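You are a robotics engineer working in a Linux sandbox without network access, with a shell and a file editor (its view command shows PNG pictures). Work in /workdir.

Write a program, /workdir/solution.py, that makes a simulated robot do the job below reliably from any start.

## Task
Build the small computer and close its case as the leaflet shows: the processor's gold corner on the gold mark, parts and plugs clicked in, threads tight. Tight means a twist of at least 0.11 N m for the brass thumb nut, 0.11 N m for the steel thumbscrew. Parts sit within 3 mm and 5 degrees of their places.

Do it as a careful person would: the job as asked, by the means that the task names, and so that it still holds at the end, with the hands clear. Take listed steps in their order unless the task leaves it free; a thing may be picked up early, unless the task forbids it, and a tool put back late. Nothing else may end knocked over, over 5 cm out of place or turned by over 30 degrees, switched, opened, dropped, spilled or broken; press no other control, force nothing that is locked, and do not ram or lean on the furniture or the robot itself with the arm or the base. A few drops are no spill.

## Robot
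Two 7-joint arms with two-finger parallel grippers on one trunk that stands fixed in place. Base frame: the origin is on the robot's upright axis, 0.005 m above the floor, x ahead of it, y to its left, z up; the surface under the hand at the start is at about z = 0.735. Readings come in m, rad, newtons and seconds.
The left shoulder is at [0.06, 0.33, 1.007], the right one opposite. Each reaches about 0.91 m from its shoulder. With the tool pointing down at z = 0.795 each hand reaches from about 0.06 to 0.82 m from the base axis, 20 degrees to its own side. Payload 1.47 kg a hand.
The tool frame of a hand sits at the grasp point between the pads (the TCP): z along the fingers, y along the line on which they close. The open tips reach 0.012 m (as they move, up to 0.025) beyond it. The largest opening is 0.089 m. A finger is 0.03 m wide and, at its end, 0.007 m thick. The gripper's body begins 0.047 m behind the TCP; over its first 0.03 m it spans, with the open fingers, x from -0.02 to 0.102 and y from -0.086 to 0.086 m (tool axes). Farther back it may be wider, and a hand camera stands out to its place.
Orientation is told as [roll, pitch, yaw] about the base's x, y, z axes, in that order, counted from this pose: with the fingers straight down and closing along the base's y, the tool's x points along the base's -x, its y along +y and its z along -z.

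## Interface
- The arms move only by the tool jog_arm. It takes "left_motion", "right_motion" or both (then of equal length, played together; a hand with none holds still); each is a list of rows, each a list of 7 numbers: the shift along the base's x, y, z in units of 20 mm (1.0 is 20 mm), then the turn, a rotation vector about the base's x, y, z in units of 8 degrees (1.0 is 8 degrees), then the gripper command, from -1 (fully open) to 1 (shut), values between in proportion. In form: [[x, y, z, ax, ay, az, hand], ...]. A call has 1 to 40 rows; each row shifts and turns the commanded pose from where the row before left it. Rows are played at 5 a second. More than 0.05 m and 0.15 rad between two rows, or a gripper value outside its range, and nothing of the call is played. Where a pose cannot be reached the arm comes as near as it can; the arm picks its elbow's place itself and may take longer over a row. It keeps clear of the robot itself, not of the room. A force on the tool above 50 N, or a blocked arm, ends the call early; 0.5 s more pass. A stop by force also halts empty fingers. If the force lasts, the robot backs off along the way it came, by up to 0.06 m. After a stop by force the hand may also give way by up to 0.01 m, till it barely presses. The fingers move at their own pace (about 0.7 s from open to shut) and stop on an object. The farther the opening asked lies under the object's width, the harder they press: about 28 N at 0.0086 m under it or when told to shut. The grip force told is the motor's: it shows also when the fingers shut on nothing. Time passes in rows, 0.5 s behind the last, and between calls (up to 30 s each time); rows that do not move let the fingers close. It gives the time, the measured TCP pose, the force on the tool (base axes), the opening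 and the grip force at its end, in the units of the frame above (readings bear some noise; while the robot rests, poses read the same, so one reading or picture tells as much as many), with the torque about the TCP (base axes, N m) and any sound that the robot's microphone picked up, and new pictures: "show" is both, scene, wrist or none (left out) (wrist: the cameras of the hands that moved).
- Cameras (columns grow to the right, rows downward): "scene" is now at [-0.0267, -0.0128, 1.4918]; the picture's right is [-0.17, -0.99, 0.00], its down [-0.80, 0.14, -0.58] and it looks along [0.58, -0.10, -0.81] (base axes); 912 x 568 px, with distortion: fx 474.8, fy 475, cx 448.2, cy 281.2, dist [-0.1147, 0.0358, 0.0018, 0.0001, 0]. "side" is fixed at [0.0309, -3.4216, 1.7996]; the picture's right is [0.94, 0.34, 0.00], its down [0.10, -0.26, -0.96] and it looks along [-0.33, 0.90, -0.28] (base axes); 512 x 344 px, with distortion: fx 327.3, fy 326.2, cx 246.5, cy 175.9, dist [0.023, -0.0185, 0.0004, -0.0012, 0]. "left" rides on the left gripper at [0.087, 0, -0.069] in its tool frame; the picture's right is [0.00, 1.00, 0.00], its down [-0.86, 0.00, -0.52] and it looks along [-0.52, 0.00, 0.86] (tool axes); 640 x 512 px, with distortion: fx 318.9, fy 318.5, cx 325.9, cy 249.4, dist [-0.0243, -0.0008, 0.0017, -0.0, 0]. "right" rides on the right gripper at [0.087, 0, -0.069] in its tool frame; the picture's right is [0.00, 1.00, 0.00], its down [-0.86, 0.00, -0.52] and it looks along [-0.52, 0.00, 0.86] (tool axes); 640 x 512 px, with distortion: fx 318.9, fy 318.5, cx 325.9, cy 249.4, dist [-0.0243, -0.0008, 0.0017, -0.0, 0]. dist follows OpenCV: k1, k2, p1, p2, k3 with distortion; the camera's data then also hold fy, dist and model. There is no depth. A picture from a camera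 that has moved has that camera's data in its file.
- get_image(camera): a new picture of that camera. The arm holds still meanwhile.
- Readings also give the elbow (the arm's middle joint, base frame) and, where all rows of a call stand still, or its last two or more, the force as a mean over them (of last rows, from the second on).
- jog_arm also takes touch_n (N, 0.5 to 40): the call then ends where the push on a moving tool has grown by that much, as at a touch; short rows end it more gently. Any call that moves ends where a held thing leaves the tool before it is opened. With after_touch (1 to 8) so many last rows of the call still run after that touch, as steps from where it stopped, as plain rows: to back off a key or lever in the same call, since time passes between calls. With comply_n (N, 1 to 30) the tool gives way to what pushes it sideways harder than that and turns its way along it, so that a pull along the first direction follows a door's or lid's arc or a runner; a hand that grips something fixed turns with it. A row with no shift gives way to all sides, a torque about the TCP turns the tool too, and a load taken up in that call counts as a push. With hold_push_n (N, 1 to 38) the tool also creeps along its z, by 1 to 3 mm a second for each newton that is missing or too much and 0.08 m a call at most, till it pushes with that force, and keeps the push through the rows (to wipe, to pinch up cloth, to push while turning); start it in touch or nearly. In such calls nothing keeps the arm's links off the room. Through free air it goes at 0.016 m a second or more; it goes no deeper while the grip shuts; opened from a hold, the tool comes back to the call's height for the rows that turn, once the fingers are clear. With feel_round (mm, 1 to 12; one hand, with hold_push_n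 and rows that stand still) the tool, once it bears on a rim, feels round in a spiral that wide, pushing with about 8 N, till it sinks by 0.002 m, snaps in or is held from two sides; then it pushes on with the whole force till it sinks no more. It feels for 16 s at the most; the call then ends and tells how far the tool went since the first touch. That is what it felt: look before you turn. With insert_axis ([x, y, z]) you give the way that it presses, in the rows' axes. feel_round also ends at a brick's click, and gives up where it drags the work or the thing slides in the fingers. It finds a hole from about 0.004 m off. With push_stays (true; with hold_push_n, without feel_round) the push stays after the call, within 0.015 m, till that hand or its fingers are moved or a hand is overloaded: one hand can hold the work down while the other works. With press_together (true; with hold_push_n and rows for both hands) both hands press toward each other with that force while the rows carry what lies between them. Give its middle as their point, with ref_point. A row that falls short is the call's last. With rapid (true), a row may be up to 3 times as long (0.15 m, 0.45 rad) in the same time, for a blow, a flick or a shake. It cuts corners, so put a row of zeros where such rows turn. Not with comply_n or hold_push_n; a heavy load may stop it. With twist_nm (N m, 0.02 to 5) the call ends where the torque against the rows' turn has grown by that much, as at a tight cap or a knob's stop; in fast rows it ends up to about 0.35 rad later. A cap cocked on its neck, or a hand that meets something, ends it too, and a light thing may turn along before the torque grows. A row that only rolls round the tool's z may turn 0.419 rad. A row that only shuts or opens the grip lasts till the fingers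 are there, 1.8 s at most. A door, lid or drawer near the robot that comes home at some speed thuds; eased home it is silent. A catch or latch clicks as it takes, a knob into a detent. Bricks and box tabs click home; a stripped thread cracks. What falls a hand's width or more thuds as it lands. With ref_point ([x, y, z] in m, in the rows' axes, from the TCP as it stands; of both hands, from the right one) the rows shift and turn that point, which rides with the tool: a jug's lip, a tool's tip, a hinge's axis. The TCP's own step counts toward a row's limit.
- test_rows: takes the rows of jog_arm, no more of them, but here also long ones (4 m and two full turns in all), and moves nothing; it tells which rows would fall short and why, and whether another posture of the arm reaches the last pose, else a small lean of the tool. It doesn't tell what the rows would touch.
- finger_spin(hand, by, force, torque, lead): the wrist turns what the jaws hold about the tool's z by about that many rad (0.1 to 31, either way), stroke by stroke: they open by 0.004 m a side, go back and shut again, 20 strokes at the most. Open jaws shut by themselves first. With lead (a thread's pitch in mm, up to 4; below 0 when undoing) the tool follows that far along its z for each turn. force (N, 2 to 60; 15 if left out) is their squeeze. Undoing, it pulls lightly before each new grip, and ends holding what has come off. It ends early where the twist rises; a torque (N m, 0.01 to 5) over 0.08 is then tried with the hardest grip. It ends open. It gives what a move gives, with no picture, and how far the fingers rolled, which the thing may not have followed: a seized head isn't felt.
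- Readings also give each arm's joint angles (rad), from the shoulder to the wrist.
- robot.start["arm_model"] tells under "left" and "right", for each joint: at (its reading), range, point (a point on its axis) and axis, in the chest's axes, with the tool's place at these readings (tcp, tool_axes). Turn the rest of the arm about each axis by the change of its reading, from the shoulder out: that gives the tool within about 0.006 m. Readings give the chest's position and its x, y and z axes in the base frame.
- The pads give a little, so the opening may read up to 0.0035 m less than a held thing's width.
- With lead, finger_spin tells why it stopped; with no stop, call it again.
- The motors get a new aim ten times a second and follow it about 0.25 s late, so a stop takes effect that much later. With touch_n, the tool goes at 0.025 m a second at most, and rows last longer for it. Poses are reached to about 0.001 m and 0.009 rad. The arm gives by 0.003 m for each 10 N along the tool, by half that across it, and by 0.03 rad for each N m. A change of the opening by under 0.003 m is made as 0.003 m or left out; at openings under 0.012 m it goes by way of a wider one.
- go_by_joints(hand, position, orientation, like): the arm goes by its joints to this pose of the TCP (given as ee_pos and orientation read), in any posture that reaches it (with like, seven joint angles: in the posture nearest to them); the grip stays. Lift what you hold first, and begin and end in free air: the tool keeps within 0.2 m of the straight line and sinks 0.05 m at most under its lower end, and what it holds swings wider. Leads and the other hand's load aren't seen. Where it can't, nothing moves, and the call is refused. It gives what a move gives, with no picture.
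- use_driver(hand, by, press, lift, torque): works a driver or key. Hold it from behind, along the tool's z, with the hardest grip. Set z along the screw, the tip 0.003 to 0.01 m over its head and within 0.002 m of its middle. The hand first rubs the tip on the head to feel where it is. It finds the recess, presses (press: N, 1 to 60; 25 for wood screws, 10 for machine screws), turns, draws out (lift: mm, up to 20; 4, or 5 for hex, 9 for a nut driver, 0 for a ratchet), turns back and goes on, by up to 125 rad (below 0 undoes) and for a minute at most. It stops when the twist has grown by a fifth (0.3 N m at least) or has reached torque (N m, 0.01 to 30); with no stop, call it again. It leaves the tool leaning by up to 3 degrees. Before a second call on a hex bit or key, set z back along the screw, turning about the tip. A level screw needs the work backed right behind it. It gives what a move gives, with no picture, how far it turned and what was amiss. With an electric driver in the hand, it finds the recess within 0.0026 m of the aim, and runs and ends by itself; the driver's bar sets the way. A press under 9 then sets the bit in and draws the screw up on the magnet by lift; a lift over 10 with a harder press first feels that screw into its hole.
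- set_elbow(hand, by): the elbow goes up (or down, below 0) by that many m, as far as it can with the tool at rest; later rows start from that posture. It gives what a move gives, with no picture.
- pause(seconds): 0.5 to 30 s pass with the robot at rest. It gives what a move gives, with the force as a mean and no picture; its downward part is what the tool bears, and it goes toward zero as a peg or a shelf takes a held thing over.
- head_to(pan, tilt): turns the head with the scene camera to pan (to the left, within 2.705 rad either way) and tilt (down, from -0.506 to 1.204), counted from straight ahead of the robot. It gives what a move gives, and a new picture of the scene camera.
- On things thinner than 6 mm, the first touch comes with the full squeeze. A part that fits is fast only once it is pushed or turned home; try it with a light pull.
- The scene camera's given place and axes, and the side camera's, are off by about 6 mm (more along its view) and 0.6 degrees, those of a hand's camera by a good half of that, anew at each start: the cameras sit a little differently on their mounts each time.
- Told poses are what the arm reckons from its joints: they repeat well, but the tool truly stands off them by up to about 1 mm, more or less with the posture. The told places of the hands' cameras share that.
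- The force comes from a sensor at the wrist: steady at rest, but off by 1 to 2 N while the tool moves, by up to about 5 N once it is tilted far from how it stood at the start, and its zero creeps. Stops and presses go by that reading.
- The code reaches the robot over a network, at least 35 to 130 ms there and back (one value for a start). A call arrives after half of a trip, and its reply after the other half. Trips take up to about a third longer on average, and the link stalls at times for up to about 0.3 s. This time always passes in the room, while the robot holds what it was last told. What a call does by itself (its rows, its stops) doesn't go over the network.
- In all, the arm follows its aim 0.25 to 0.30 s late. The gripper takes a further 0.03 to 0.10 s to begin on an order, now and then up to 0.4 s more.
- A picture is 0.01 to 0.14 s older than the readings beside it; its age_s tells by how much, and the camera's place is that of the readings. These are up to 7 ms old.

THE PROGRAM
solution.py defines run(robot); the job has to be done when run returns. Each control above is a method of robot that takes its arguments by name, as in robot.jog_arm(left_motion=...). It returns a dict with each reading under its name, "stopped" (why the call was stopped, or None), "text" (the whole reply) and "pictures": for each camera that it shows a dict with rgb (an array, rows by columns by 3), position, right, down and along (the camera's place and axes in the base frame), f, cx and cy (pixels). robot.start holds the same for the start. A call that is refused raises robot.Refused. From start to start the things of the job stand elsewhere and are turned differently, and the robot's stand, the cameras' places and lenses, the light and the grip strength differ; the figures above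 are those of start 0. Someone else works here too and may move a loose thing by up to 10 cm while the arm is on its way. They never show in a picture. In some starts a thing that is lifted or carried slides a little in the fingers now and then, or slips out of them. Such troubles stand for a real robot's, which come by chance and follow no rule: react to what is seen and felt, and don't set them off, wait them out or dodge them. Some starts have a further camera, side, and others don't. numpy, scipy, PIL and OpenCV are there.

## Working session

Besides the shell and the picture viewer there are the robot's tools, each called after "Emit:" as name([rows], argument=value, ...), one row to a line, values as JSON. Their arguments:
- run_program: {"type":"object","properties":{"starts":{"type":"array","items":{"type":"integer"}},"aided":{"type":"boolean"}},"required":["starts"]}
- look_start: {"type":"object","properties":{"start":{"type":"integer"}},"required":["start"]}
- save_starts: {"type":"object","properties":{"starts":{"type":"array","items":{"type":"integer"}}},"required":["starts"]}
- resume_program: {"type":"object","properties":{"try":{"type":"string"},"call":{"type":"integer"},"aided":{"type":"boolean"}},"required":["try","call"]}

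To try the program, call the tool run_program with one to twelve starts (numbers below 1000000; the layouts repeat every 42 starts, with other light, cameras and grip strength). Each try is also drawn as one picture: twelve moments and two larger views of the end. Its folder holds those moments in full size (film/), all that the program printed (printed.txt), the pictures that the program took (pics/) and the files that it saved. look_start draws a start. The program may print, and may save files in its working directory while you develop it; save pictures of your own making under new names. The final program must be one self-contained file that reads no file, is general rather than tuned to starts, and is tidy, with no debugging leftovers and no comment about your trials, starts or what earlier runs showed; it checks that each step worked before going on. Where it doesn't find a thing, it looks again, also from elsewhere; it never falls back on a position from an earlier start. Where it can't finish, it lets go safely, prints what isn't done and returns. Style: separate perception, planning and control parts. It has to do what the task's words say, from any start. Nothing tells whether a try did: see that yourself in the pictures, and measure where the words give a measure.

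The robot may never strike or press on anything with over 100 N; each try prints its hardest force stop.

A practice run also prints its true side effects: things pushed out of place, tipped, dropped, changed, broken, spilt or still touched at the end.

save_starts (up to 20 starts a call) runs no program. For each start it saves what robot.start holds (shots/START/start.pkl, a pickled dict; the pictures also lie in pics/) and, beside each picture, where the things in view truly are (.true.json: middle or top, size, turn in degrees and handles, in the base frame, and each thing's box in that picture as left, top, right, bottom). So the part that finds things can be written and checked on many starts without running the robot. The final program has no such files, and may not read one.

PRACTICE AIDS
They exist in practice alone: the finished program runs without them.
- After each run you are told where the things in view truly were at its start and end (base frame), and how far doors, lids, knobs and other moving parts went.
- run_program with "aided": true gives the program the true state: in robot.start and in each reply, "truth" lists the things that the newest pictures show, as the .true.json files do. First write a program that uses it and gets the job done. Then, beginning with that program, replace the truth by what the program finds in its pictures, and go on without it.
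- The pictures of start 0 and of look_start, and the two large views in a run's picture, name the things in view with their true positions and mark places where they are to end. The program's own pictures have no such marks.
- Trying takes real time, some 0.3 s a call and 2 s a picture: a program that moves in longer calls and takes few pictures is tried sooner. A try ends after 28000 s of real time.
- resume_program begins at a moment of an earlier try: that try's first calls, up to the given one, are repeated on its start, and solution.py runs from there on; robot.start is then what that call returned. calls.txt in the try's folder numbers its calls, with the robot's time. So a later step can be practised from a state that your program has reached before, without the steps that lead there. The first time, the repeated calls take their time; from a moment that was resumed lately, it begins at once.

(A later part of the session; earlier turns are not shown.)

```bash
cd /workdir; cat src/k_kinematics.py src/m_paths.py src/r_hand.py
```

```text
# ======================================================================================
# Planning: postures, paths, grasps and viewpoints
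# ======================================================================================

TIGHTEST_FOLD = 2.85  # of the elbow: beyond it the wrist meets the arm's own foot
JOINT_STIFFNESS = np.array((1200, 1200, 800, 800, 800, 640, 640))
TOOL_GIVE = np.diag((0.17 * MM, 0.17 * MM, 0.3 * MM, 0.028, 0.028, 0.028))


class Kinematics:
    """Closed-form kinematics of one arm, built from the model that the robot tells."""

    def __init__(self, model, chest):
        self.at = np.array(model["at"])
        self.low, self.high = np.array(model["range"]).T
        self.high[3] = TIGHTEST_FOLD
        self.points = apply(chest, model["point"])
        self.axes = unit(np.array(model["axis"]) @ chest[:3, :3].T)
        tool_axes = Rotation.from_matrix(np.array(model["tool_axes"]).T).as_matrix()
        self.tool = chest @ pose(tool_axes, model["tcp"])
        shoulder, upper, elbow, wrist, flange = self.points[[0, 2, 3, 4, 6]]
        hinge, ahead, across = self.axes[3], self.axes[4] * np.sign(self.axes[4] @ (wrist - elbow)), self.axes[5]
        balls = [(2, elbow, 0.06), (4, wrist, 0.055), (1, shoulder - 0.07 * self.axes[1], 0.065),
                 (2, (shoulder + upper) / 2, 0.065), (3, elbow + 0.095 * hinge, 0.06),
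                 (3, wrist - 0.27 * ahead + 0.07 * hinge, 0.055), (4, wrist + 0.035 * across, 0.055),
                 (4, wrist - 0.085 * ahead + 0.035 * across, 0.05), (5, wrist - 0.02 * across, 0.055),
                 (5, flange - self.axes[6] * ((flange - wrist) @ self.axes[6]), 0.055), (5, flange, 0.05)]
        balls += [(3, wrist - back * ahead, 0.055) for back in (0.12, 0.18, 0.25)]
        self.ball_links, self.ball_places, self.ball_radii = (np.array(column) for column in zip(*balls))
        self.shoulder = shoulder

    def forward(self, joints):
        """Tool poses and the places of the balls that stand for the arm, for an array of postures."""
        angles = np.atleast_2d(joints) - self.at
        T, places = np.eye(4), np.zeros((len(angles), len(self.ball_links), 3))
        for link, (axis, point, angle) in enumerate(zip(self.axes, self.points, angles.T)):
            step = np.tile(np.eye(4), (len(angles), 1, 1))
            step[:, :3, :3] = axis_rotations(axis, angle)
            step[:, :3, 3] = point - step[:, :3, :3] @ point
            T = T @ step
            places[:, self.ball_links == link] = apply(T, self.ball_places[self.ball_links == link])
        return T @ self.tool, places

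    def give(self, joints):
        """How far the tool is shifted and turned by each newton that pushes on it."""
        T, *nudged = self.forward(joints + 1e-4 * np.eye(8, 7, -1))[0]
        J = np.array([step_between(T, other) for other in nudged]).T / 1e-4
        return (J / JOINT_STIFFNESS @ J.T + TOOL_GIVE)[:, :3]

    @staticmethod
    def _two_turns(first, second, v, w, branch):
        """Angles a, b with rot(first, a) rot(second, b) v = w for square axes (NaN if none)."""
        along_first, along_second = w @ first, v @ second
        with np.errstate(invalid="ignore"):
            across = branch * np.sqrt(np.sum(v * v, -1) - along_first ** 2 - along_second ** 2 + 1e-9)
        middle = np.outer(along_first, first) + np.outer(along_second, second) \
            + np.outer(across, np.cross(first, second))
        return angle_about(first, middle, w), angle_about(second, v, middle)

    def postures(self, T, count=150):
        """All postures within the joints' ranges that reach T, sampled along the last joint."""
        S, E, W, F = self.points[[0, 3, 4, 6]]
        a = self.axes
        t7 = np.tile(np.linspace(self.low[6], self.high[6], count) - self.at[6], 4)
        wrist_branch, shoulder_branch = np.repeat([[1, 1, -1, -1], [1, -1, 1, -1]], count, axis=1)
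        G = T @ inverse(self.tool)
        R6 = G[:3, :3] @ axis_rotations(a[6], -t7)
        reach = S - apply(G, F) - R6 @ (W - F)
        upper, fore = np.linalg.norm(S - E), np.linalg.norm(W - E)
        bend = angle_about(a[3], S - E, W - E)
        with np.errstate(invalid="ignore"):
            t4 = np.sign(bend) * np.arccos((upper ** 2 + fore ** 2 - np.sum(reach ** 2, 1)) / (2 * upper * fore)) - bend
        t5, t6 = self._two_turns(a[4], a[5], np.einsum("nji,nj->ni", R6, reach),
                                 axis_rotations(a[3], -t4) @ (S - E) + E - W, wrist_branch)
        R3 = R6 @ axis_rotations(a[5], -t6) @ axis_rotations(a[4], -t5) @ axis_rotations(a[3], -t4)
        t1, t2 = self._two_turns(a[0], a[1], np.tile(a[2], (len(t7), 1)), R3 @ a[2], shoulder_branch)
        t3 = angle_about(a[2], a[1], axis_rotations(a[1], -t2) @ axis_rotations(a[0], -t1) @ R3 @ a[1])
        middle = (self.low + self.high) / 2
        joints = middle + wrap(np.stack([t1, t2, t3, t4, t5, t6, t7], 1) + self.at - middle)
        return joints[self.margin(joints) > 0]

    def margin(self, joints):
        """How far each posture is from the nearest end of a joint's range."""
        return np.minimum(joints - self.low, self.high - joints).min(-1)

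    def swivel(self, places):
        """How far the elbow is swung from straight up, about the line from shoulder to wrist."""
        elbow, line = places[:, 0] - self.shoulder, unit(places[:, 1] - self.shoulder)
        side = unit(np.cross(Z, line))
        return np.arctan2(np.sum(elbow * side, 1), np.sum(elbow * np.cross(line, side), 1))
HAND_BALLS = np.array([(0, side * y, z, r) for side in (-1, 1)
                       for y, z, r in ((0.015, 0.005, 0.025), (0.04, -0.005, 0.025), (0.06, -0.055, 0.03))]
                      + [(0, 0, -0.09, 0.055), (0.094, 0, -0.082, 0.025)])
SHOULDER_BALLS = (0, 0.11), (0.14, 0.06)  # depth under the shoulder and radius
FOLLOW_LIMIT = 1.0  # rad that a joint may turn while the tool goes straight from one pose to the next
BACKHAND_COST = 1.3  # of working with the wrist bent backward: the way there and back is a wide, high swing
LOADED_SWAY = 0.07  # rad that a loaded tool may stray from the shortest turn before the robot picks its own way


class Reach:
    """Postures and joint paths of one arm that keep off the obstacles and off the other arm's balls."""

    def __init__(self, kinematics, obstacles, other_balls=None, load=None):
        self.kinematics, self.obstacles, self.other_balls = kinematics, obstacles, other_balls
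        self.loaded = load is not None
        self.most_sway = LOADED_SWAY if self.loaded else np.pi
        self.hand_balls = HAND_BALLS
        if self.loaded:
            self.hand_balls = np.vstack([HAND_BALLS, np.c_[load.corners(), np.full(8, 0.005)]])

    def balls(self, joints):
        """Places (postures by balls) and radii of the balls of the arm, then of the hand and its load."""
        tools, places = self.kinematics.forward(joints)
        return (np.concatenate([places, apply(tools, self.hand_balls[:, :3])], 1),
                np.r_[self.kinematics.ball_radii, self.hand_balls[:, 3]])

    def room(self, joints, with_hand=True):
        """The clearance of each ball in each posture; without the hand, that counts against the robot itself only."""
        places, radii = self.balls(joints)
        arm, room = len(self.kinematics.ball_radii), np.ones(places.shape[:2])
        count = len(radii) if with_hand else arm
        room[:, :count] = self.obstacles.distance(places[:, :count])
        for depth, radius in SHOULDER_BALLS:
            apart = np.linalg.norm(places[:, arm:] - self.kinematics.shoulder + depth * Z, axis=2) - radius
            room[:, arm:] = np.minimum(room[:, arm:], apart)
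        if self.other_balls is not None:
            others, other_radii = self.other_balls
            apart = cdist(places.reshape(-1, 3), others.reshape(-1, 3)) - np.tile(other_radii, len(others))
            room = np.minimum(room, apart.min(1).reshape(room.shape))
        return room - radii

    def hand_room(self, T):
        """The clearance of the hand and its load at a tool pose, or at each of an array of them."""
        return (self.obstacles.distance(apply(T, self.hand_balls[:, :3])) - self.hand_balls[:, 3]).min(-1)

    def above(self, T):
        """The tool pose, raised until the hand and its load are clear of the obstacles."""
        poses = np.array([shift(z=height) @ T for height in np.arange(0, 0.25, 0.01)])
        room = self.hand_room(poses)
        return poses[np.argmax(room > min(0.02, room.max() - 0.003))]

    def strain(self, joints):
        """How awkward each posture is."""
        swivel = self.kinematics.swivel(self.kinematics.forward(joints)[1])
        return (0.5 * swivel ** 2 + 0.06 * joints[:, 2] ** 2 + 0.04 * joints[:, 4] ** 2
                + 32 * np.maximum(0, 0.25 - self.kinematics.margin(joints)) ** 2
                + 3 * np.maximum(0, 0.8 - joints[:, 3]) + 2 * np.maximum(0, 0.35 - np.abs(joints[:, 5])))

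    def posture(self, poses, near=None, pull=0.05, backhand=BACKHAND_COST):
        """The best posture at the first pose from which the tool can go straight through the others, and its cost."""
        costs, later = 0, None
        for T in reversed(poses):
            joints = self.kinematics.postures(T)
            if not len(joints):
                return None, np.inf
            own = self.strain(joints)
            keep = np.argsort(own)[:70]
            joints, room = joints[keep], self.room(joints[keep], with_hand=False).min(1)
            own = np.where(room > 0.005, own[keep] / len(poses) + 1500 * np.maximum(0, 0.045 - room) ** 2, np.inf)
            if later is not None:
                change = np.abs(joints[:, None] - later).max(2)
                own += (costs + np.where(change < FOLLOW_LIMIT, change ** 2, np.inf)).min(1)
            costs, later = own, joints
        costs = costs + backhand * (later[:, 5] < 0)
        if near is not None:
            costs += pull * np.abs(later - near).max(1) + (0.3 + 2 * self.loaded) * (later[:, 5] * near[5] < 0)
        return later[costs.argmin()], costs.min()

    def passable(self, start, end):
        """Whether the straight way between two postures is free."""
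        room = self.room(np.linspace(start, end, 4 + int(np.abs(end - start).max() / 0.08)))
        return np.all(room > np.minimum(0.025, room[[0, -1]].min(0) - 0.004))

    def legs(self, start, end):
        """The straight way between two postures, cut into legs that are as direct as the robot demands."""
        tools, middle = self.kinematics.forward(np.linspace(start, end, 15))[0], (start + end) / 2
        tips = tools[:, :3, 3]
        if (tips[:, 2].min() > tips[[0, -1], 2].min() - 0.04
                and gap(tools[7], halfway(tools[0], tools[-1]))[1] <= self.most_sway
                and np.linalg.norm(tips - np.linspace(tips[0], tips[-1], 15), axis=1).max() < 0.17):
            return [end]
        return self.legs(start, middle) + self.legs(middle, end)

    def stopovers(self, start, end):
        """Postures near the way between two others, with the tool raised or drawn in."""
        for arm_share, roll_share in ((0, 0), (1, 1), (0.5, 0.5), (0, 1), (1, 0), (0.5, 0), (0.5, 1)):
            joints = start + (end - start) * np.r_[[arm_share] * 6, roll_share]
            T = self.kinematics.forward(joints)[0][0]
            inward = unit((0.4, self.kinematics.shoulder[1] * 0.7, T[2, 3]) - T[:3, 3])
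            for offset in (*np.outer((0, 0.04, 0.08, 0.16), Z), -0.1 * T[:3, 2], 0.04 * Z + 0.14 * inward, 0.22 * Z + 0.12 * inward):
                options = self.kinematics.postures(shift(*offset) @ T)
                if len(options):
                    options = options[np.argsort(np.sum((options - joints) ** 2, 1))[:30]]
                    yield options[np.minimum(self.room(options).min(1), 0.04).argmax()]

    def scattered(self, start, end):
        """Easy, free postures scattered round the way between two others, most densely at its ends."""
        chance = np.random.default_rng(0)
        shares, spreads = chance.uniform(-0.5, 1.5, (2000, 1)).clip(0, 1), chance.uniform(0.1, 0.45, (2000, 1))
        joints = start + (end - start) * shares + spreads * chance.normal(size=(2000, 7))
        easy = self.strain(joints) < 0.4 + self.strain(np.array([start, end])).max()
        return joints[easy & (self.kinematics.margin(joints) > 0.08) & (self.room(joints).min(1) > 0.045)][:150]

    def route_among(self, nodes):
        """The quickest free way from the first of some postures to the second, or None. A load is kept low."""
        heights = self.kinematics.forward(nodes)[0][:, 2, 3]
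        times = 0.9 + cdist(nodes, nodes) + 300 * self.loaded * np.maximum(heights - heights[:2].max(), 0) ** 2
        for _ in range(8 * len(nodes)):
            length, before = dijkstra(times, indices=0, return_predecessors=True)
            if not np.isfinite(length[1]):
                break
            path = [1]
            while path[0]:
                path.insert(0, before[path[0]])
            blocked = next((leg for leg in zip(path, path[1:]) if not self.passable(*nodes[list(leg)])), None)
            if blocked is None:
                return [joints for leg in zip(path, path[1:]) for joints in self.legs(*nodes[list(leg)])]
            times[blocked] = np.inf
        return None

    def route(self, start, end, trail, roundabout=True):
        """Postures to pass through on the way from one to another, if any. The trail by which the arm came may lead out again."""
        if self.passable(start, end):
            return self.legs(start, end)
        nodes = np.array([start, end, *trail, *(joints for joints in self.stopovers(start, end) if self.room(joints).min() > 0.015)])
        route = self.route_among(nodes)
        if roundabout and not route:
            route = self.route_among(np.vstack([nodes, self.scattered(start, end)]))
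        return route


def tool_to_see(target, direction, distance, toward):
    """The tool pose that puts the camera at a distance from the target, on the `toward` side of the fingers."""
    sight = facing(-direction, toward, target + direction * distance)
    return sight @ turn(Z * np.pi / 2) @ turn(X * -8 * DEG) @ inverse(CAMERA_ON_TOOL)
# ======================================================================================
# Control: the hands, and the skills built from their moves
# ======================================================================================

TOOL_DOWN = pose(np.diag([-1.0, 1.0, -1.0]))


def orientation_of(T):
    """A tool pose's roll, pitch and yaw as the robot counts them. Where they are not unique, any of them will do."""
    with warnings.catch_warnings():
        warnings.simplefilter("ignore")
        return Rotation.from_matrix((T @ TOOL_DOWN)[:3, :3]).as_euler("xyz")


class Failed(Exception):
    """A step did not work out."""


class Blocked(Failed):
    """A hand did not get through."""


class Refusal(Blocked):
    """The robot would not make a move."""


class Stuck(Exception):
    """A hand cannot get free, so the arms must not move any more."""


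class Hand:
    """One arm with its gripper and camera. Both hands share the robot's latest readings."""

    def __init__(self, robot, side, readings):
        self.robot, self.side, self.readings = robot, side, readings
        chest = pose(Rotation.from_matrix(np.array(readings["chest axes"]).T).as_matrix(), readings["chest position"])
        self.kinematics = Kinematics(robot.start["arm_model"][side], chest)
        self.mount, self.error = np.eye(4), np.eye(4)
        self.aim, self.opening = self.T, self.width
        self.part, self.grip, self.fumbles = None, None, 0
        self.clicked, self.at_lead, self.trail = False, False, collections.deque(maxlen=8)

    def _reading(self, name):
        return np.array(self.readings[f"{self.side}_{name}"], float)

    @property
    def T(self):
        told = pose(Rotation.from_euler("xyz", self._reading("orientation")).as_matrix(), self._reading("ee_pos"))
        return self.error @ told @ TOOL_DOWN

    @property
    def joints(self):
        return self._reading("joint angles")

    @property
    def force(self):
        return self._reading("force")

    @property
    def width(self):
        return float(np.clip(self._reading("width"), 0, WIDEST))

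    @property
    def load(self):
        """The box round the held part, in the tool's frame."""
        return self.part.bounds.at(inverse(self.grip.T)) if self.part else None

    @property
    def placed(self):
        return gripper_shape(self.width + bool(self.part) * MM).at(self.T)

    def correct(self, change):
        """Takes in by how much the tool truly stands off its reading; that holds until the arm swings elsewhere."""
        self.error, self.aim = rigid(change @ self.error), rigid(change @ self.aim)
        if self.part:
            self.part.T = self.T @ inverse(self.grip.T)

    def _call(self, control, aim=None, **arguments):
        """Runs a control. The robot goes on from `aim`, or from where the tool is if the call ended early."""
        try:
            reply = getattr(self.robot, control)(**arguments)
        except self.robot.Refused as refusal:
            log("REFUSED", self.side, control, self.joints, {k: np.array(v) for k, v in arguments.items()}, self.readings["left_joint angles"], self.readings["right_joint angles"])  #DEV
            raise Refusal(f"the robot refused a move: {refusal}") from refusal
        self.readings.update(reply)
        reply["short"] = bool(reply["stopped"]) or any("out of reach" in name for name in reply)
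        self.aim = self.T if aim is None or reply["short"] else aim
        if self.part:
            self.part.T = self.T @ inverse(self.grip.T)
        heard = str(reply.get("heard"))
        self.clicked = heard.rfind("snap") > heard.rfind("pop") or self.clicked and "pop" not in heard
        log_call(self, control, aim, arguments, reply)  #DEV
        if self.part and self.width < 0.5 * MM:
            self.part.astray, self.part = True, None
            raise Failed("it slipped out of the fingers")
        if self.part and self.at_lead and self.width < self.grip.width - 1.8 * MM:
            self.grip, self.fumbles = Grip(shift(z=0.02) @ self.grip.T, self.width), np.inf
            raise Failed("the fingers have slid from the plug onto its lead")
        if self.part and self.width < self.grip.width - 6 * MM:
            self.grip, self.fumbles = Grip(self.grip.T, self.width), np.inf
            raise Failed("it has twisted in the fingers")
        return reply

    def jog(self, targets, pace=0.2, rest=1, **options):
        """Moves straight through the poses at a pace in m/s, then rests for some rows."""
        grip, rows, before = float(np.clip(1 - self.opening / (WIDEST / 2), -1, 1)), [], self.aim
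        for T in targets:
            step = step_between(before, T)
            count = int(np.ceil(max(np.linalg.norm(step[:3]) / (0.2 * pace), np.linalg.norm(step[3:]) / 0.12, 1e-6)))
            rows += [[*(step / count / np.repeat((0.02, 8 * DEG), 3)).tolist(), grip]] * count
            before = T
        rows += [[0.0] * 6 + [grip]] * rest
        for first in range(0, len(rows), 40):
            reply = self._call("jog_arm", before, **{f"{self.side}_motion": rows[first:first + 40]}, **options)
            if reply["short"]:
                break
        return reply

    def glide(self, *targets, **options):
        """Moves straight through free air."""
        if self.jog(targets, **options)["short"]:
            raise Blocked(f"the {self.side} hand was stopped on its way")

    def swing(self, *route, halvings=4):
        """Goes through postures by the joints. With a load the robot refuses some wide swings; those are made in halves."""
        for joints in route:
            self.correct(inverse(self.error))
            start, T = self.joints, self.kinematics.forward(joints)[0][0]
            try:
                if self._call("go_by_joints", T, hand=self.side, position=T[:3, 3].tolist(),
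                              orientation=orientation_of(T).tolist(), like=joints.tolist())["short"]:
                    raise Blocked(f"the {self.side} arm was stopped on its way")
                self.trail.append(start)
            except Refusal:
                if not halvings:
                    raise
                self.swing((start + joints) / 2, joints, halvings=halvings - 1)

    def touch(self, step, force, pace):
        """Goes on by a step, up to a touch; tells whether there was one."""
        return self.jog([shift(*step) @ self.aim], pace, touch_n=force)["short"]

    def loaded(self, T, force):
        """The aim at which the springy arm stands at a pose with that much more force on the tool."""
        return stepped(T, -self.kinematics.give(self.joints) @ force)

    def wiggle(self, T, radius):
        """Circles round a pose, out to a radius and back, while pressing down lightly."""
        ways = [min(1, 3 * share, 3 - 3 * share) * bearing(1080 * share) for share in np.linspace(0, 1, 25)]
        self.jog([self.loaded(shift(*radius * way) @ T, 3.5 * Z - 1.5 * way) for way in ways], rest=2)

    def bear_down(self, force, zero):
        """Presses straight down with about that force."""
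        self.jog([self.loaded(self.aim, force * Z + zero - self.force)], pace=0.02, rest=2)

    def ease(self):
        """Takes all force off without moving."""
        self.jog([self.T], pace=0.04, rest=2)

    def set_opening(self, opening):
        if abs(opening - self.opening) > MM:
            self.opening = opening
            self.jog([])

    def let_go(self, opening):
        self.part = None
        self.set_opening(opening)

    def look(self, partner):
        picture = self.robot.get_image(camera=self.side)["pictures"][self.side]
        view = View(picture, self.mount, Shape.join([self.placed, partner.placed]), self.joints)
        view.told = self.error @ view.told
        save_view(view, self)  #DEV
        return view
```

```bash
cd /workdir; cat src/n_grasps.py
```

```text
APPROACH = 0.055
HOVER = 0.008
HAND_OVER_COST, SET_ASIDE_COST = 3.0, 11.0
CRAMPED_COST, DESPERATE_COST = 9.0, 15.0
STROKE = 1.6  # rad of one turning stroke on a thread
HOOD_LIFT, HOOD_TURNING_PLACE = 0.14, (0.56, -0.33)
GIVING_SLACK, TAKING_SLACK = 0.012, 0.018
EASY_REACH = 0.85  # from a shoulder
DRAG_GRIPS = (top_pinch(0 * Z, X, 0) + top_pinch(0 * Z, Y, 0)  # on a top at the origin, to be dragged along x
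              + [grip for lean in (33, 43) for grip in pinch(-5 * bearing(0, 90 + lean), -bearing(0, lean), X, 0, lean / 60)])


@dataclass(eq=False)
class Stance:
    """How a hand stands to a part, and the opening that leaves its fingers room there."""
    hand: "Hand"
    grip: Grip
    twin: np.ndarray
    opening: float
    cost: float
    later: list = ()

    def tool(self, part_pose, back=0.0):
        return part_pose @ self.twin @ self.grip.backed(back)


def cheapest(stances):
    return min((stance for stance in stances if np.isfinite(stance.cost)), key=lambda stance: stance.cost, default=None)


def backward(T, distance):
    return T @ shift(z=-distance)


def upward(T, distance):
    return shift(z=1.3 * distance) @ T


def stroke_from(T):
    """The poses through which a stroke turns a part down its thread."""
    return [T @ turn(-Z * STROKE * share) for share in (0.5, 1)]


def finger_room(poses, width, scenery):
    """The opening for a grip that passes through some tool poses, and a cost that grows as the room shrinks."""
    scenery = scenery.near(poses[0][:3, 3], 0.3)

    def free(opening, nudge=np.eye(4)):
        return all(gripper_shape(min(opening, WIDEST)).at(nudge @ T).clearance(scenery, 0.002) > 0.2 * MM for T in poses)

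    slacks = list(itertools.takewhile(lambda slack: free(width + slack), np.array((0, 3, 5, 8, 12, 18, 26)) * MM))
    if len(slacks) < 2:
        return WIDEST, np.inf
    sideways = unit(np.cross(poses[0][:3, 1], Z))
    blocked = sum(not free(width + slacks[-1] / 2, shift(*sideways * step * MM)) for step in (-4, -1.5, 1.5, 4))
    opening = min(width + min(slacks[-1], MM + 0.65 * slacks[-1]), WIDEST)
    return opening, 0.15 * (7 - len(slacks)) ** 2 + 0.5 * blocked ** 2


def waists(part):
    """Places where a part as it lies has two opposite faces side by side: the middle, the way across and the width."""
    shape, up, found = part.shape[part.shape.hard], part.T[2, :3], {}
    for i in np.argsort(-np.prod(shape.half, 1))[:3]:
        R, half, centre = shape.R[i], shape.half[i], shape.centre[i]
        closings = list(R.T)
        if shape.round[i]:
            level = unit(np.cross(R[:, 2], up + 0.01 * R[:, 0]))
            closings[:2] = axis_rotations(R[:, 2], np.array((0, -12, 12, -24, 24, -60, 60, 90)) * DEG) @ level
        closings = [way for way in closings if abs(way @ up) < 0.55]
        if part.has_lead:  # not across a lead
            closings = [way for way in closings if abs(way[2]) < 0.5]
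        top = centre + up * (0.999 - shape[[i]].cast(centre + up, -up[None])[0])
        along = R[:, half.argmax()] * half.max()
        places = [centre, top] + [centre + share * along for share in (-0.7, 0.7) if half.max() > 0.012]
        for closing, place in itertools.product(closings, places):
            (near, _, facing_near), (far, _, facing_far) = (shape.cast(place + side * closing, -side * closing[None]) for side in (1, -1))
            if min(facing_near[0] @ closing, -facing_far[0] @ closing) > 0.98 and 2 - near[0] - far[0] < WIDEST - 0.01:
                middle = place + closing * (far - near) / 2
                cell = tuple(np.r_[middle * 400, np.abs(closing) * 20, closing @ up * 20].round())
                found[cell] = middle, closing, 2 - near[0] - far[0]
    return found.values()


def loose_grips(part, scenery):
    """Grips from above that have room on a part as it lies, with the deepest bite for each way of standing to it."""
    def room(grip, slack, shape):
        return gripper_shape(grip.width + slack).at(grip.T).clearance(shape, 0.002)

    up, scenery = part.T[2, :3], scenery.near(part.T[:3, 3], 0.25).at(inverse(part.T))
    leans = [0] + [side * lean for lean in (0.25, 0.45, 0.65, 0.85) for side in (-1, 1)]
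    for (middle, closing, width), lean, aside in itertools.product(waists(part), leans, (0, -12, 12)):
        along = unit(closing * (closing @ up) - up + lean * np.cross(closing, up))
        lever = np.linalg.norm(np.cross(middle - part.middle, up))
        for bite in (14, 8, 4, 2.5, 1.5):
            tips = middle / MM + bite * along + aside * np.cross(closing, along)
            cost = 3 / min(bite, 15 - abs(aside)) + 30 * lever + abs(lean)
            grips = [grip for grip in pinch(tips, along, closing, round(width / MM, 1), cost)
                     if all(room(grip, slack, scenery) > 0.2 * MM for slack in (3 * MM, 0))]
            if grips and room(grips[0], 1.5 * MM, part.shape) > 0.5 * MM:
                yield from grips
                break


@functools.lru_cache(200)
def second_grips(part, grip):
    """The grips that have room on a part beside a first one: each with its twin, its opening and a cost."""
    def swept(width, slack):
        opened = gripper_shape(min(width + slack, WIDEST))
        return Shape.join([gripper_shape(width), opened, opened.at(shift(z=-0.025))])

    holding, found = swept(grip.width, GIVING_SLACK).at(grip.T), []
    for new in (*part.grips, *part.spare_grips):
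        taking = swept(new.width, TAKING_SLACK).at(new.T)
        for twin in (twin for twin in part.twins if (twin @ new.T)[:3, 2] @ grip.T[:3, 2] < 0.3):
            room = taking.at(twin).clearance(holding, 0.005)
            if room > -0.5 * MM:
                cost = 4 * max(0, 1.5 - room / MM) - 50 * room
                found.append((new, twin, min(new.width + TAKING_SLACK, WIDEST), cost))
    return found


class Planner:
    """Chooses grips, viewpoints and routes for the hands as they stand in the scene."""

    def __init__(self, scene, hands):
        self.scene, self.hands = scene, hands
        self.failures = []  # the hands and tool poses at which a step went wrong
        self.graze = 0.0    # by how much the fingers may overlap the scenery, once they have found no room
        self.parked = {hand: Reach(hand.kinematics, scene.obstacles()).posture([self.parking(hand)])[0] for hand in hands}

    @staticmethod
    def parking(hand):
        return facing(-Z, X, (0.4, 0.34 if hand.side == "left" else -0.43, 1.13))

    def partner(self, hand):
        return self.hands[hand is self.hands[0]]

    def blame(self, hand, T):
        """A cost that makes a hand stand otherwise where a step has gone wrong before."""
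        return sum(1 + (gap(T, tool)[1] < 0.1) for other, tool in self.failures if other is hand and gap(T, tool)[0] < 0.12)

    def reach(self, hand, partner_joints=None, without=None, hands_meet=False, load=None):
        partner = self.partner(hand)
        joints = partner.joints if partner_joints is None else partner_joints
        places, radii = Reach(partner.kinematics, None, load=partner.load).balls(joints)
        count = len(partner.kinematics.ball_radii if hands_meet else radii)
        return Reach(hand.kinematics, self.scene.obstacles(hand.part, without), (places[:, :count], radii[:count]), load or hand.load)

    def route(self, hand, poses):
        """Postures that lead to above the first pose, in a posture that suits them all; None if there are none."""
        reach = self.reach(hand, hands_meet=bool(self.partner(hand).part))
        joints, cost = reach.posture([reach.above(poses[0]), *poses], hand.joints)
        return self.reach(hand).route(hand.joints, joints, hand.trail) if np.isfinite(cost) else None

    def is_free(self, part):
        """Whether a part can be swung about with the arm."""
        return not part.has_lead and part is not self.scene.hood and not part.engaged

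    def carrying(self, part, start, end):
        """The poses through which a plug or the hood is carried straight; none for parts that swing with the arm."""
        if part.has_lead:
            return [shift(*self.scene.case.T[:3, :3] @ part.detour * MM) @ halfway(start, end), end]
        if part is not self.scene.hood:
            return []
        height, yaw = self.scene.level + HOOD_LIFT, wrap(yaw_of(end) - yaw_of(start))
        turning = [flat_pose(*HOOD_TURNING_PLACE, height, yaw_of(start) + angle) for angle in np.linspace(0, yaw, 6)]
        nearer = shift(*self.scene.case.T[:3, 0] * min(0, 0.62 - start[0, 3])) @ start
        return [shift(z=0.04) @ start] + [shift(z=height - T[2, 3]) @ T for T in (nearer, *turning, end)] + [end]

    def stances(self, part, part_pose, hand, grip, way_out, carried=(), twins=None):
        """A stance for each twin of a part at a pose; `way_out` gives the tool's pose before or after."""
        scenery = self.scene.finger_obstacles(part, self.graze)
        load = None if grip in part.presses else part.bounds.at(inverse(grip.T))
        reach = self.reach(hand, self.parked[self.partner(hand)], part, load=load)
        for twin in twins or part.twins:
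            T, *later = (pose @ twin @ grip.T for pose in (part_pose, *carried))
            if T[2, 2] < -0.3:
                opening, cost = finger_room([T, way_out(T, 0.02), way_out(T, APPROACH), *later], grip.width, scenery)
                if np.isfinite(cost):
                    cost += reach.posture([reach.above(way_out(T, APPROACH)), T, *later])[1]
                    yield Stance(hand, grip, twin, opening, cost + self.blame(hand, T) + 0.1 * grip.cost, later)

    def seating(self, part, hand, grip):
        """The best stance for setting a part into its seat with a grip."""
        if part.threaded and (grip.T[2, 2] > -0.87 or abs(grip.T[2, 1]) > 0.1):
            return None
        seat = self.scene.case.T @ shift(z=part.drop) @ part.seat
        further = stroke_from(seat) if part.threaded else []
        if part.has_lead and not hand.part:
            further = self.carrying(part, seat, self.scene.case.T @ part.meeting)
        return cheapest(self.stances(part, seat, hand, grip, upward, further))

    def pressing(self, part):
        """The best stance for pressing on the top of a part that rests in its seat."""
        return cheapest(stance for hand, grip in itertools.product(self.hands, part.presses)
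                        for stance in self.stances(part, self.scene.case.T @ part.seat, hand, grip, upward))

    def can_lay(self, hand, T):
        """Whether the hand can bring its part to a pose from above."""
        stances = self.stances(hand.part, shift(z=0.002) @ T, hand, hand.grip, upward, twins=hand.part.twins[:1])
        return cheapest(stances) is not None

    def free_place(self, hand):
        """A pose at which the held part touches the bench in a free place, or None. It is turned otherwise after each failure."""
        part, scene = hand.part, self.scene
        spots = apply(scene.case.T, [(x, y, 0.02) for x in np.arange(-0.17, 0.16, 0.03) for y in np.arange(-0.5, 0.52, 0.03)])
        room = scene.obstacles(part, scene.bench).distance(spots) - part.size
        attitude = hand.aim if hand.aim[2, 2] < -0.7 else facing(-Z, X)
        costs = 0.05 * np.linalg.norm(spots - hand.aim[:3, 3], axis=1) - np.minimum(room, 0.06)
        held = Shape.join([part.shape, gripper_shape(hand.grip.width).at(hand.grip.T)])
        for spot in spots[np.argsort(costs)[:40]]:
            for way in turns(4):
                lying = pose((turn(Z * len(self.failures)) @ way @ attitude)[:3, :3], spot) @ inverse(hand.grip.T)
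                lying = shift(z=scene.level - held.at(lying).corners()[:, 2].min()) @ lying
                if self.can_lay(hand, lying):
                    return lying
        return None

    def takings(self, part, giver, grip, costs):
        """The stances in which the other hand can take a part from a grip, with the costs from there on."""
        taker = self.partner(giver)
        if part.engaged or part.has_lead and giver.side == "left":
            return []
        return [Stance(taker, new, twin, opening, HAND_OVER_COST + new.cost + costs[taker, new] + cost)
                for new, twin, opening, cost in second_grips(part, grip) if np.isfinite(costs[taker, new])]

    def costs_to_seat(self, part):
        """For each hand and grip, the cost of getting the part seated from there, by hand-overs if need be."""
        costs = {}
        for hand, grip in itertools.product(self.hands, (*part.grips, *part.spare_grips)):
            seating = self.seating(part, hand, grip) if grip in part.grips else None
            costs[hand, grip] = seating.cost if seating else np.inf
        for _ in range(2 if part.spare_grips else 0):
            costs = {key: min([cost, *(stance.cost for stance in self.takings(part, *key, costs))]) for key, cost in costs.items()}
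        return costs

    def picking(self, part, costs):
        """The stance in which to pick a part up: with its own grips if they have room, else with any that has."""
        def rated(hand, grip, onward, twins):
            for stance in self.stances(part, part.T, hand, grip, backward, carried, twins):
                stance.cost += grip.cost + onward + 3 * abs(stance.tool(part.T)[2, 1])
                yield stance

        carried = self.carrying(part, part.T, self.scene.case.T @ (part.meeting if part.has_lead else part.seat))
        if self.scene.is_on_thread(part):
            carried = stroke_from(part.T)
        twins = CELL_TURNS if part.shape is CELL and not part.home else part.twins
        best = cheapest(stance for key, cost in costs.items() if np.isfinite(cost) for stance in rated(*key, cost, twins))
        if part is self.scene.hood or best and best.cost < (SET_ASIDE_COST + 2 if carried else CRAMPED_COST - 1):
            return best
        scenery = self.scene.finger_obstacles(part, self.graze)
        grips = sorted(loose_grips(part, scenery), key=lambda grip: grip.cost + finger_room([part.T @ grip.T], grip.width, scenery)[1])
        loose = (stance for grip in grips for hand in self.hands for stance in rated(hand, grip, 1, part.twins[:1]) if np.isfinite(stance.cost))
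        for count, stance in enumerate(itertools.islice(loose, 720 // len(part.twins))):
            if not best or stance.cost < best.cost:
                ways = [self.seating(part, stance.hand, stance.grip), *self.takings(part, stance.hand, stance.grip, costs)]
                stance.cost += min([SET_ASIDE_COST - 1, *(way.cost for way in ways if way)])
                best = cheapest([stance, best or stance])
            if count > 60 and best.cost < CRAMPED_COST:
                break
        return best

    def dragging(self, part):
        """The stance for dragging a part by its top, a little way to where it has more room."""
        scene, placed = self.scene, part.placed
        scenery, points = scene.scenery(part, scene.bench), placed.inner_points(100)
        length = max(part.T[:3, :3].T * part.bounds.half.T * (1, 1, 0), key=np.linalg.norm)
        overlap = min(0, placed.clearance(scenery)) - 2.5 * MM

        def is_open(step):
            return (scene.bench.placed.distance(np.r_[(part.centre + 2 * step)[:2], scene.level]) < MM
                    and all(placed.at(shift(*share * step)).clearance(scenery) > overlap for share in (0.25, 0.5, 0.75, 1)))

        def gain(step):
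            stretch = min(np.linalg.norm(part.centre + step - hand.kinematics.shoulder) for hand in self.hands)
            room = np.minimum(scenery.distance(points + step + 0.012 * Z), 0.04).mean()
            return room - 0.5 * max(0, stretch - EASY_REACH)

        steps = sorted((distance * way[:3, :3] @ unit(length) for distance in (0.045, 0.02) for way in turns(16)), key=gain, reverse=True)
        places = [part.centre + share * length for share in (0, -0.5, 0.5)]
        tops = [place + Z * (1 - min(2, *placed.cast(place + Z, -Z[None])[0])) for place in places]
        for step, top in itertools.product(filter(is_open, steps), (top for top in tops if top[2] > scene.level)):
            frame = inverse(part.T) @ facing(Z, step, top)
            grips = [Grip(frame @ grip.T, 0, 10 * grip.cost) for grip in DRAG_GRIPS]
            stance = cheapest(stance for hand, grip in itertools.product(self.hands, grips)
                              for stance in self.stances(part, part.T, hand, grip, backward, [shift(*step) @ part.T], part.twins[:1]))
            if stance:
                return stance
        return None

    def picking_cost(self, part, hood_pose):
        """What it would cost to pick a part up and seat it if the hood stood at that pose."""
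        hood = self.scene.hood
        hood.T, actual = hood_pose, hood.T
        stance, hood.T = self.picking(part, self.costs_to_seat(part)), actual
        return stance.cost if stance else np.inf

    def hood_removal(self, part):
        """The stance for taking the hood to a free place right of the case, away from a part."""
        hood, scenery = self.scene.hood, self.scene.scenery(self.scene.hood, self.scene.bench)
        places = [self.scene.case.T @ flat_pose(x, y, 0, yaw * DEG)
                  for x in (0, 0.05, -0.05, 0.1, 0.16) for y in (-0.43, -0.47, -0.39, -0.32) for yaw in (-90, 90)]
        free = [shift(z=0.012) @ T for T in places if HOOD_BULK.at(T).clearance(scenery) > 0.015]
        free.sort(key=lambda T: -min(HOOD_BULK.at(T).distance(part.centre), 0.1))
        return cheapest(stance for T in free[:8] for grip in hood.grips
                        for stance in self.stances(hood, hood.T, self.hands[1], grip, backward, self.carrying(hood, hood.T, T)))

    def way_up(self, hand):
        """The pose above a hand at which it is clear of everything: drawn toward the shoulder if it is out of reach."""
        reach, inward = self.reach(hand), unit((hand.kinematics.shoulder - hand.aim[:3, 3]) * (1, 1, 0))
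        poses = (reach.above(shift(*inward * distance) @ hand.aim) for distance in (0, 0.015, 0.03, 0.06))
        return next((T for T in poses if len(hand.kinematics.postures(T))), hand.aim)

    def meeting_poses(self, giver, taken, reach):
        """Poses in free air at which the held part could pass to a second tool pose in its frame, each with a cost."""
        given = giver.grip.T
        spread = facing(unit(given[:3, 2] - taken[:3, 2]), given[:3, 2] + taken[:3, 2] + 0.01 * given[:3, 0], giver.part.middle)
        toward_taker = facing(-Y if giver.side == "left" else Y, -Z) @ inverse(spread)
        rolls = (0, -35, 35) if given[:3, 2] @ taken[:3, 2] > -0.9 else (0, -90, 90, 180)
        for (y, cost), yaw, roll in itertools.product(((0.2, 0), (0.08, 0.3)), (0, -35, 35), rolls):
            place = apply(self.scene.case.T, (-0.05, y, 0.06))
            T = shift(*place) @ turn(Z * yaw * DEG) @ turn(Y * roll * DEG) @ toward_taker
            T = max((reach.above(T @ tool) @ inverse(tool) for tool in (given, taken)), key=lambda raised: raised[2, 3])
            yield T, cost + 4 * (T[2, 3] - self.scene.level)

    def meeting(self, giver, taking):
        """The pose at which a part is best handed over, and its cost."""
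        part, taken, case = giver.part, taking.tool(np.eye(4)), self.scene.case.T
        alone, best = Reach(giver.kinematics, self.scene.obstacles(part), load=giver.load), (None, np.inf)
        options = [(case @ part.meeting, 0)] if part.has_lead else self.meeting_poses(giver, taken, alone)
        for T, surcharge in options:
            joints, cost = alone.posture([T @ giver.grip.T, backward(T @ giver.grip.T, APPROACH)], giver.joints)
            cost += surcharge + self.blame(giver, T @ giver.grip.T) + self.blame(taking.hand, T @ taken)
            if cost < best[1]:
                beside = self.reach(taking.hand, joints, part, hands_meet=True)
                before, onward = backward(T @ taken, 2 * APPROACH), self.carrying(part, T, case @ part.seat)
                way = [beside.above(before), before, *(later @ taken for later in (T, *onward))]
                best = min(best, (T, cost + beside.posture(way)[1]), key=lambda option: option[1])
        return best

    def route_to_see(self, hand, target, sights):
        """A route to the first sight of a target (direction, distance, camera sides) that the hand can get to."""
        partner = self.partner(hand)
        partner_reach = Reach(partner.kinematics, self.scene.obstacles())
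        raised = partner_reach.posture([shift(z=0.04) @ partner.aim], partner.joints, 20)[0]
        reach = self.reach(hand, None if raised is None else np.array([partner.joints, raised]))
        for direction, distance, sides in sights:
            poses = [T for T in (tool_to_see(target, direction, distance, side) for side in sides) if reach.hand_room(T) > 0.022]
            joints, cost, T = min(((*reach.posture([T], hand.joints, backhand=0), T) for T in poses), key=lambda option: option[1], default=(0, np.inf, 0))
            if cost < 1.3 and reach.room(joints).min() > 0.018:
                route = reach.route(hand.joints, joints, hand.trail, roundabout=False)
                if route:
                    return route
        return []

    def route_to_watch(self, holder):
        """A route to where the other hand's camera best tells where a held part is."""
        part, hand = holder.part, self.partner(holder)
        foot = part.T @ shift(z=part.depth / 2)
        scenery = Shape.join([self.scene.scenery(part), gripper_shape(holder.width).at(holder.T)])
        target, nearest = apply(part.T, part.middle * (1, 1, 0.5)), 0.19 + part.size

        def information(camera):
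            edges = Edges(View.imagined(camera), part.placed, scenery, 3 + 30 * part.size)
            J = edges.jacobian(foot) * np.repeat((MM, DEG), 3) * edges.weight[:, None]
            return J.T @ J

        def doubt(direction):
            variances = np.diag(np.linalg.inv(known + information(facing(-direction, Z, target + direction * nearest))))
            toward_holder = unit(holder.kinematics.shoulder - target) - unit(hand.kinematics.shoulder - target)
            return variances @ (1, 1, 0.3, 0.1, 0.1, 0) * (1 + 6 * max(0, toward_holder @ direction))

        def sides(direction):
            return [side * unit(np.cross(Z, direction)) - Z for side in (0, -1, 1, -9, 9)]

        known = information(holder.T @ CAMERA_ON_TOOL) + np.eye(6)
        directions = [bearing(azimuth, tilt) for azimuth in range(0, 360, 30) for tilt in (40, 58)]
        sights = [(value * (nearest + further) ** 2, direction, nearest + further)
                  for direction, value in zip(directions, map(doubt, directions)) for further in (0, 0.04, 0.09)]
        sights.sort(key=lambda sight: sight[0])
        return self.route_to_see(hand, target, [(way, distance, sides(way)) for _, way, distance in sights])
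```

```bash
cd /workdir; cat dev/t_refused.py; cat dev/rep.py; cat dev/l.sh; grep -n "passed its limit\|STOP" runs/035_start144/log.txt | cut -c1-260 | head -20
```

```text
exec(open('/workdir/dev/lab.py').read()); exec(open('/workdir/dev/fake.py').read())
import re
log=lambda *a:None
B,S,P,p=state(145); H={h.side:h for h in B.hands}
def arr(s): return np.array([float(x) for x in re.split(r'[ ,]+',s.strip())])
for f in sorted(glob.glob('/workdir/runs/0[23]*/log.txt')):
    L=open(f).read().split('\n'); seen=set()
    for i,l in enumerate(L):
        if l.startswith('REFUSED') and 'go_by' in l:
            m=re.search(r"'like': array\(\[(.*?)\]\)\} \[(.*?)\] \[(.*?)\]",l)
            if not m: continue
            side=l.split()[1]; q,ql,qr=map(arr,m.groups()); own,oth=(ql,qr) if side=='left' else (qr,ql)
            if np.abs(q-own).max()>0.2 or not L[i+1].startswith('FAILED'): continue
            key=tuple((q*5).round())
            if key in seen: continue
            seen.add(key)
            h=H[side]; o=P.partner(h); out=[]
            for qq in (own,q):
                a,ra=Reach(h.kinematics,None).balls(qq); b,rb=Reach(o.kinematics,None).balls(oth)
                D=cdist(a[0],b[0])-ra[:,None]-rb; k=np.dstack(np.unravel_index(np.argsort(D.ravel())[:3],D.shape))[0]
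                out.append(' '.join('%d-%d:%.0f'%(x,y,D[x,y]*1e3) for x,y in k))
            print(f.split('/')[3],i,side,' | '.join(out))
def rep(f,a,b):
    f='/workdir/'+f; s=open(f).read(); assert s.count(a)==1,(f,a,s.count(a)); open(f,'w').write(s.replace(a,b))
def between(f,a,b,new):
    f='/workdir/'+f; s=open(f).read(); assert s.count(a)==1,(f,a,s.count(a)); i=s.index(a); j=s.index(b,i+1) if b else len(s); open(f,'w').write(s[:i]+new+s[j:])
#!/bin/bash
# l.sh run start from to [width]
sed -n "$3,$4p" /workdir/runs/$1_start$2/log.txt | sed 's/  */ /g; s/\[ /[/g; s/ \]/]/g; s/stopped in row [0-9]* ([a-z]* hand)://; s/touch_n/tn/' | cut -c1-${5:-150}
1101:      #873 t=1566.6 L jog  p [558.4  71.1 785.4] err [ 1.8 -3.1 11.9] F [ 1.3 -0.4 -0.5] w 1.5 stopped in row 2 (left hand): the force on the tool passed its limit at 50 N (the readings are from after the stop) 
1103:      #874 t=1567.8 L jog  p [557.8  71.4 784.8] err [ 4.2 -3.  13.3] F [ 0.5 -0.1  1.2] w 1.5 stopped in row 4 (left hand): the force on the tool passed its limit at 50 N (the readings are from after the stop) 
1109:      #877 t=1571.3 L jog  p [557.6  71.7 784.6] err [ 1.8 -1.6  2.9] F [ 0.9 -0.2  0.8] w 1.5 stopped in row 2 (left hand): the force on the tool passed its limit at 50 N (the readings are from after the stop) 
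1117:      #881 t=1576.3 L jog  p [552.1  72.7 778. ] err [-0.6 -3.  13.3] F [-9.5  3.4 13.4] w 1.5 stopped in row 3 (left hand): the force on the tool passed its limit at 104 N (the readings are from after the stop) 
```

```bash
cd /workdir; cat dev/devlog.py; cat dev/full.py
```

```text
import pickle, time, traceback, os, sys
cv2.setNumThreads(1)
LOG=open('log.txt','w')
np.set_printoptions(precision=2,suppress=True,linewidth=200,legacy='1.25')
def log(*a): print(*a,file=LOG,flush=True)
NCALL=[0]; TAG=['survey']
PLAIN=('time','stopped','text','pictures','short','truth','chest position','chest axes','head pan, tilt')
def pp(T): return np.r_[T[:3,3]*1e3,Rotation.from_matrix(T[:3,:3]).as_euler('xyz',degrees=True)].round(1)
def tw(A,B): return (twist_between(A,B)*np.repeat((1e3,1/DEG),3)).round(2)
def log_call(hand,control,aim,arguments,reply):
    NCALL[0]+=1
    extra={k:v for k,v in reply.items() if k not in PLAIN and not k.startswith(('left_','right_','stopped','stops so')) and 'joints allow' not in k}
    opts={k:v for k,v in arguments.items() if k not in('hand','position','orientation','like','insert_axis') and 'motion' not in k}
    if 'like' in arguments and np.abs(hand.joints-arguments['like']).max()>0.12: extra['UNLIKE']=(hand.joints-arguments['like']).round(2).tolist()
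    log('      #%d t=%.1f'%(NCALL[0],reply['time']),hand.side[0].upper(),control[:3],opts or '','p',(hand.T[:3,3]*1e3).round(1),'err',None if aim is None else ((hand.T-aim)[:3,3]*1e3).round(1),'F',hand.force.round(1),'w %.1f'%(hand.width*1e3),(reply['stopped'] or '').replace('the force on the tool changed by as much as was asked','TOUCH').split('; the commanded')[0],extra or '',*(['q',hand.joints] if 'like' in arguments else []))
def save_view(v,hand):
    NCALL[0]+=1; v.n=NCALL[0]
    pickle.dump(dict(touch=None,rgb=v.rgb,told=v.told,K=v.K,dist=v.dist,tool=hand.T,width=hand.width,side=hand.side,q=hand.joints,tag=TAG[0],blinds=[getattr(v.blinds,n) for n in Shape.FIELDS]),open('v_%03d_%s_%s.pkl'%(NCALL[0],hand.side,TAG[0]),'wb'))
def note_fit(scene,part,fit,views):
    if views: pickle.dump(dict(part=part.name,guess=part.T,T=fit.T,views=[(v.n,v.T) for v in views],things=[t.T for t in scene.things]),open('f_%03d_%s%s.pkl'%(NCALL[0],TAG[0],'' if isinstance(part,Part) else '_holder'),'wb'))
def note_trace(B,part,pairs,views):
    pickle.dump(dict(part=part.name,former=B.overview.T,pairs=[(a.n,b.n) for a,b in pairs],views=[v.n for v in views],things=[(t.T,getattr(t,'home',None),getattr(t,'seated',0),t.misses) for t in B.scene.things]),open('t_%03d_%s.pkl'%(NCALL[0],TAG[0]),'wb'))
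def _wrap():
    N=int(os.getcwd().split('start')[-1]); sv,ins=Builder.survey,Builder.install
    def survey(B):
        sv(B); M={h.side:h.mount for h in B.hands}; F=[t.T for t in B.scene.things]
        pickle.dump((M,B.scene.case.T),open('cal.pkl','wb')); pickle.dump(F,open('found.pkl','wb'))
        pickle.dump((M,F),open('known.pkl','wb')); pickle.dump({k:v for k,v in B.hands[0].robot.start.items() if k!='pictures'},open('known_start.pkl','wb'))
    def install(B,part):
        TAG[0]=part.name.replace(' ','-'); log('PART',part.name,'cpu %.0f'%time.process_time()); return ins(B,part)
    Builder.survey,Builder.install=survey,install
_wrap()
```

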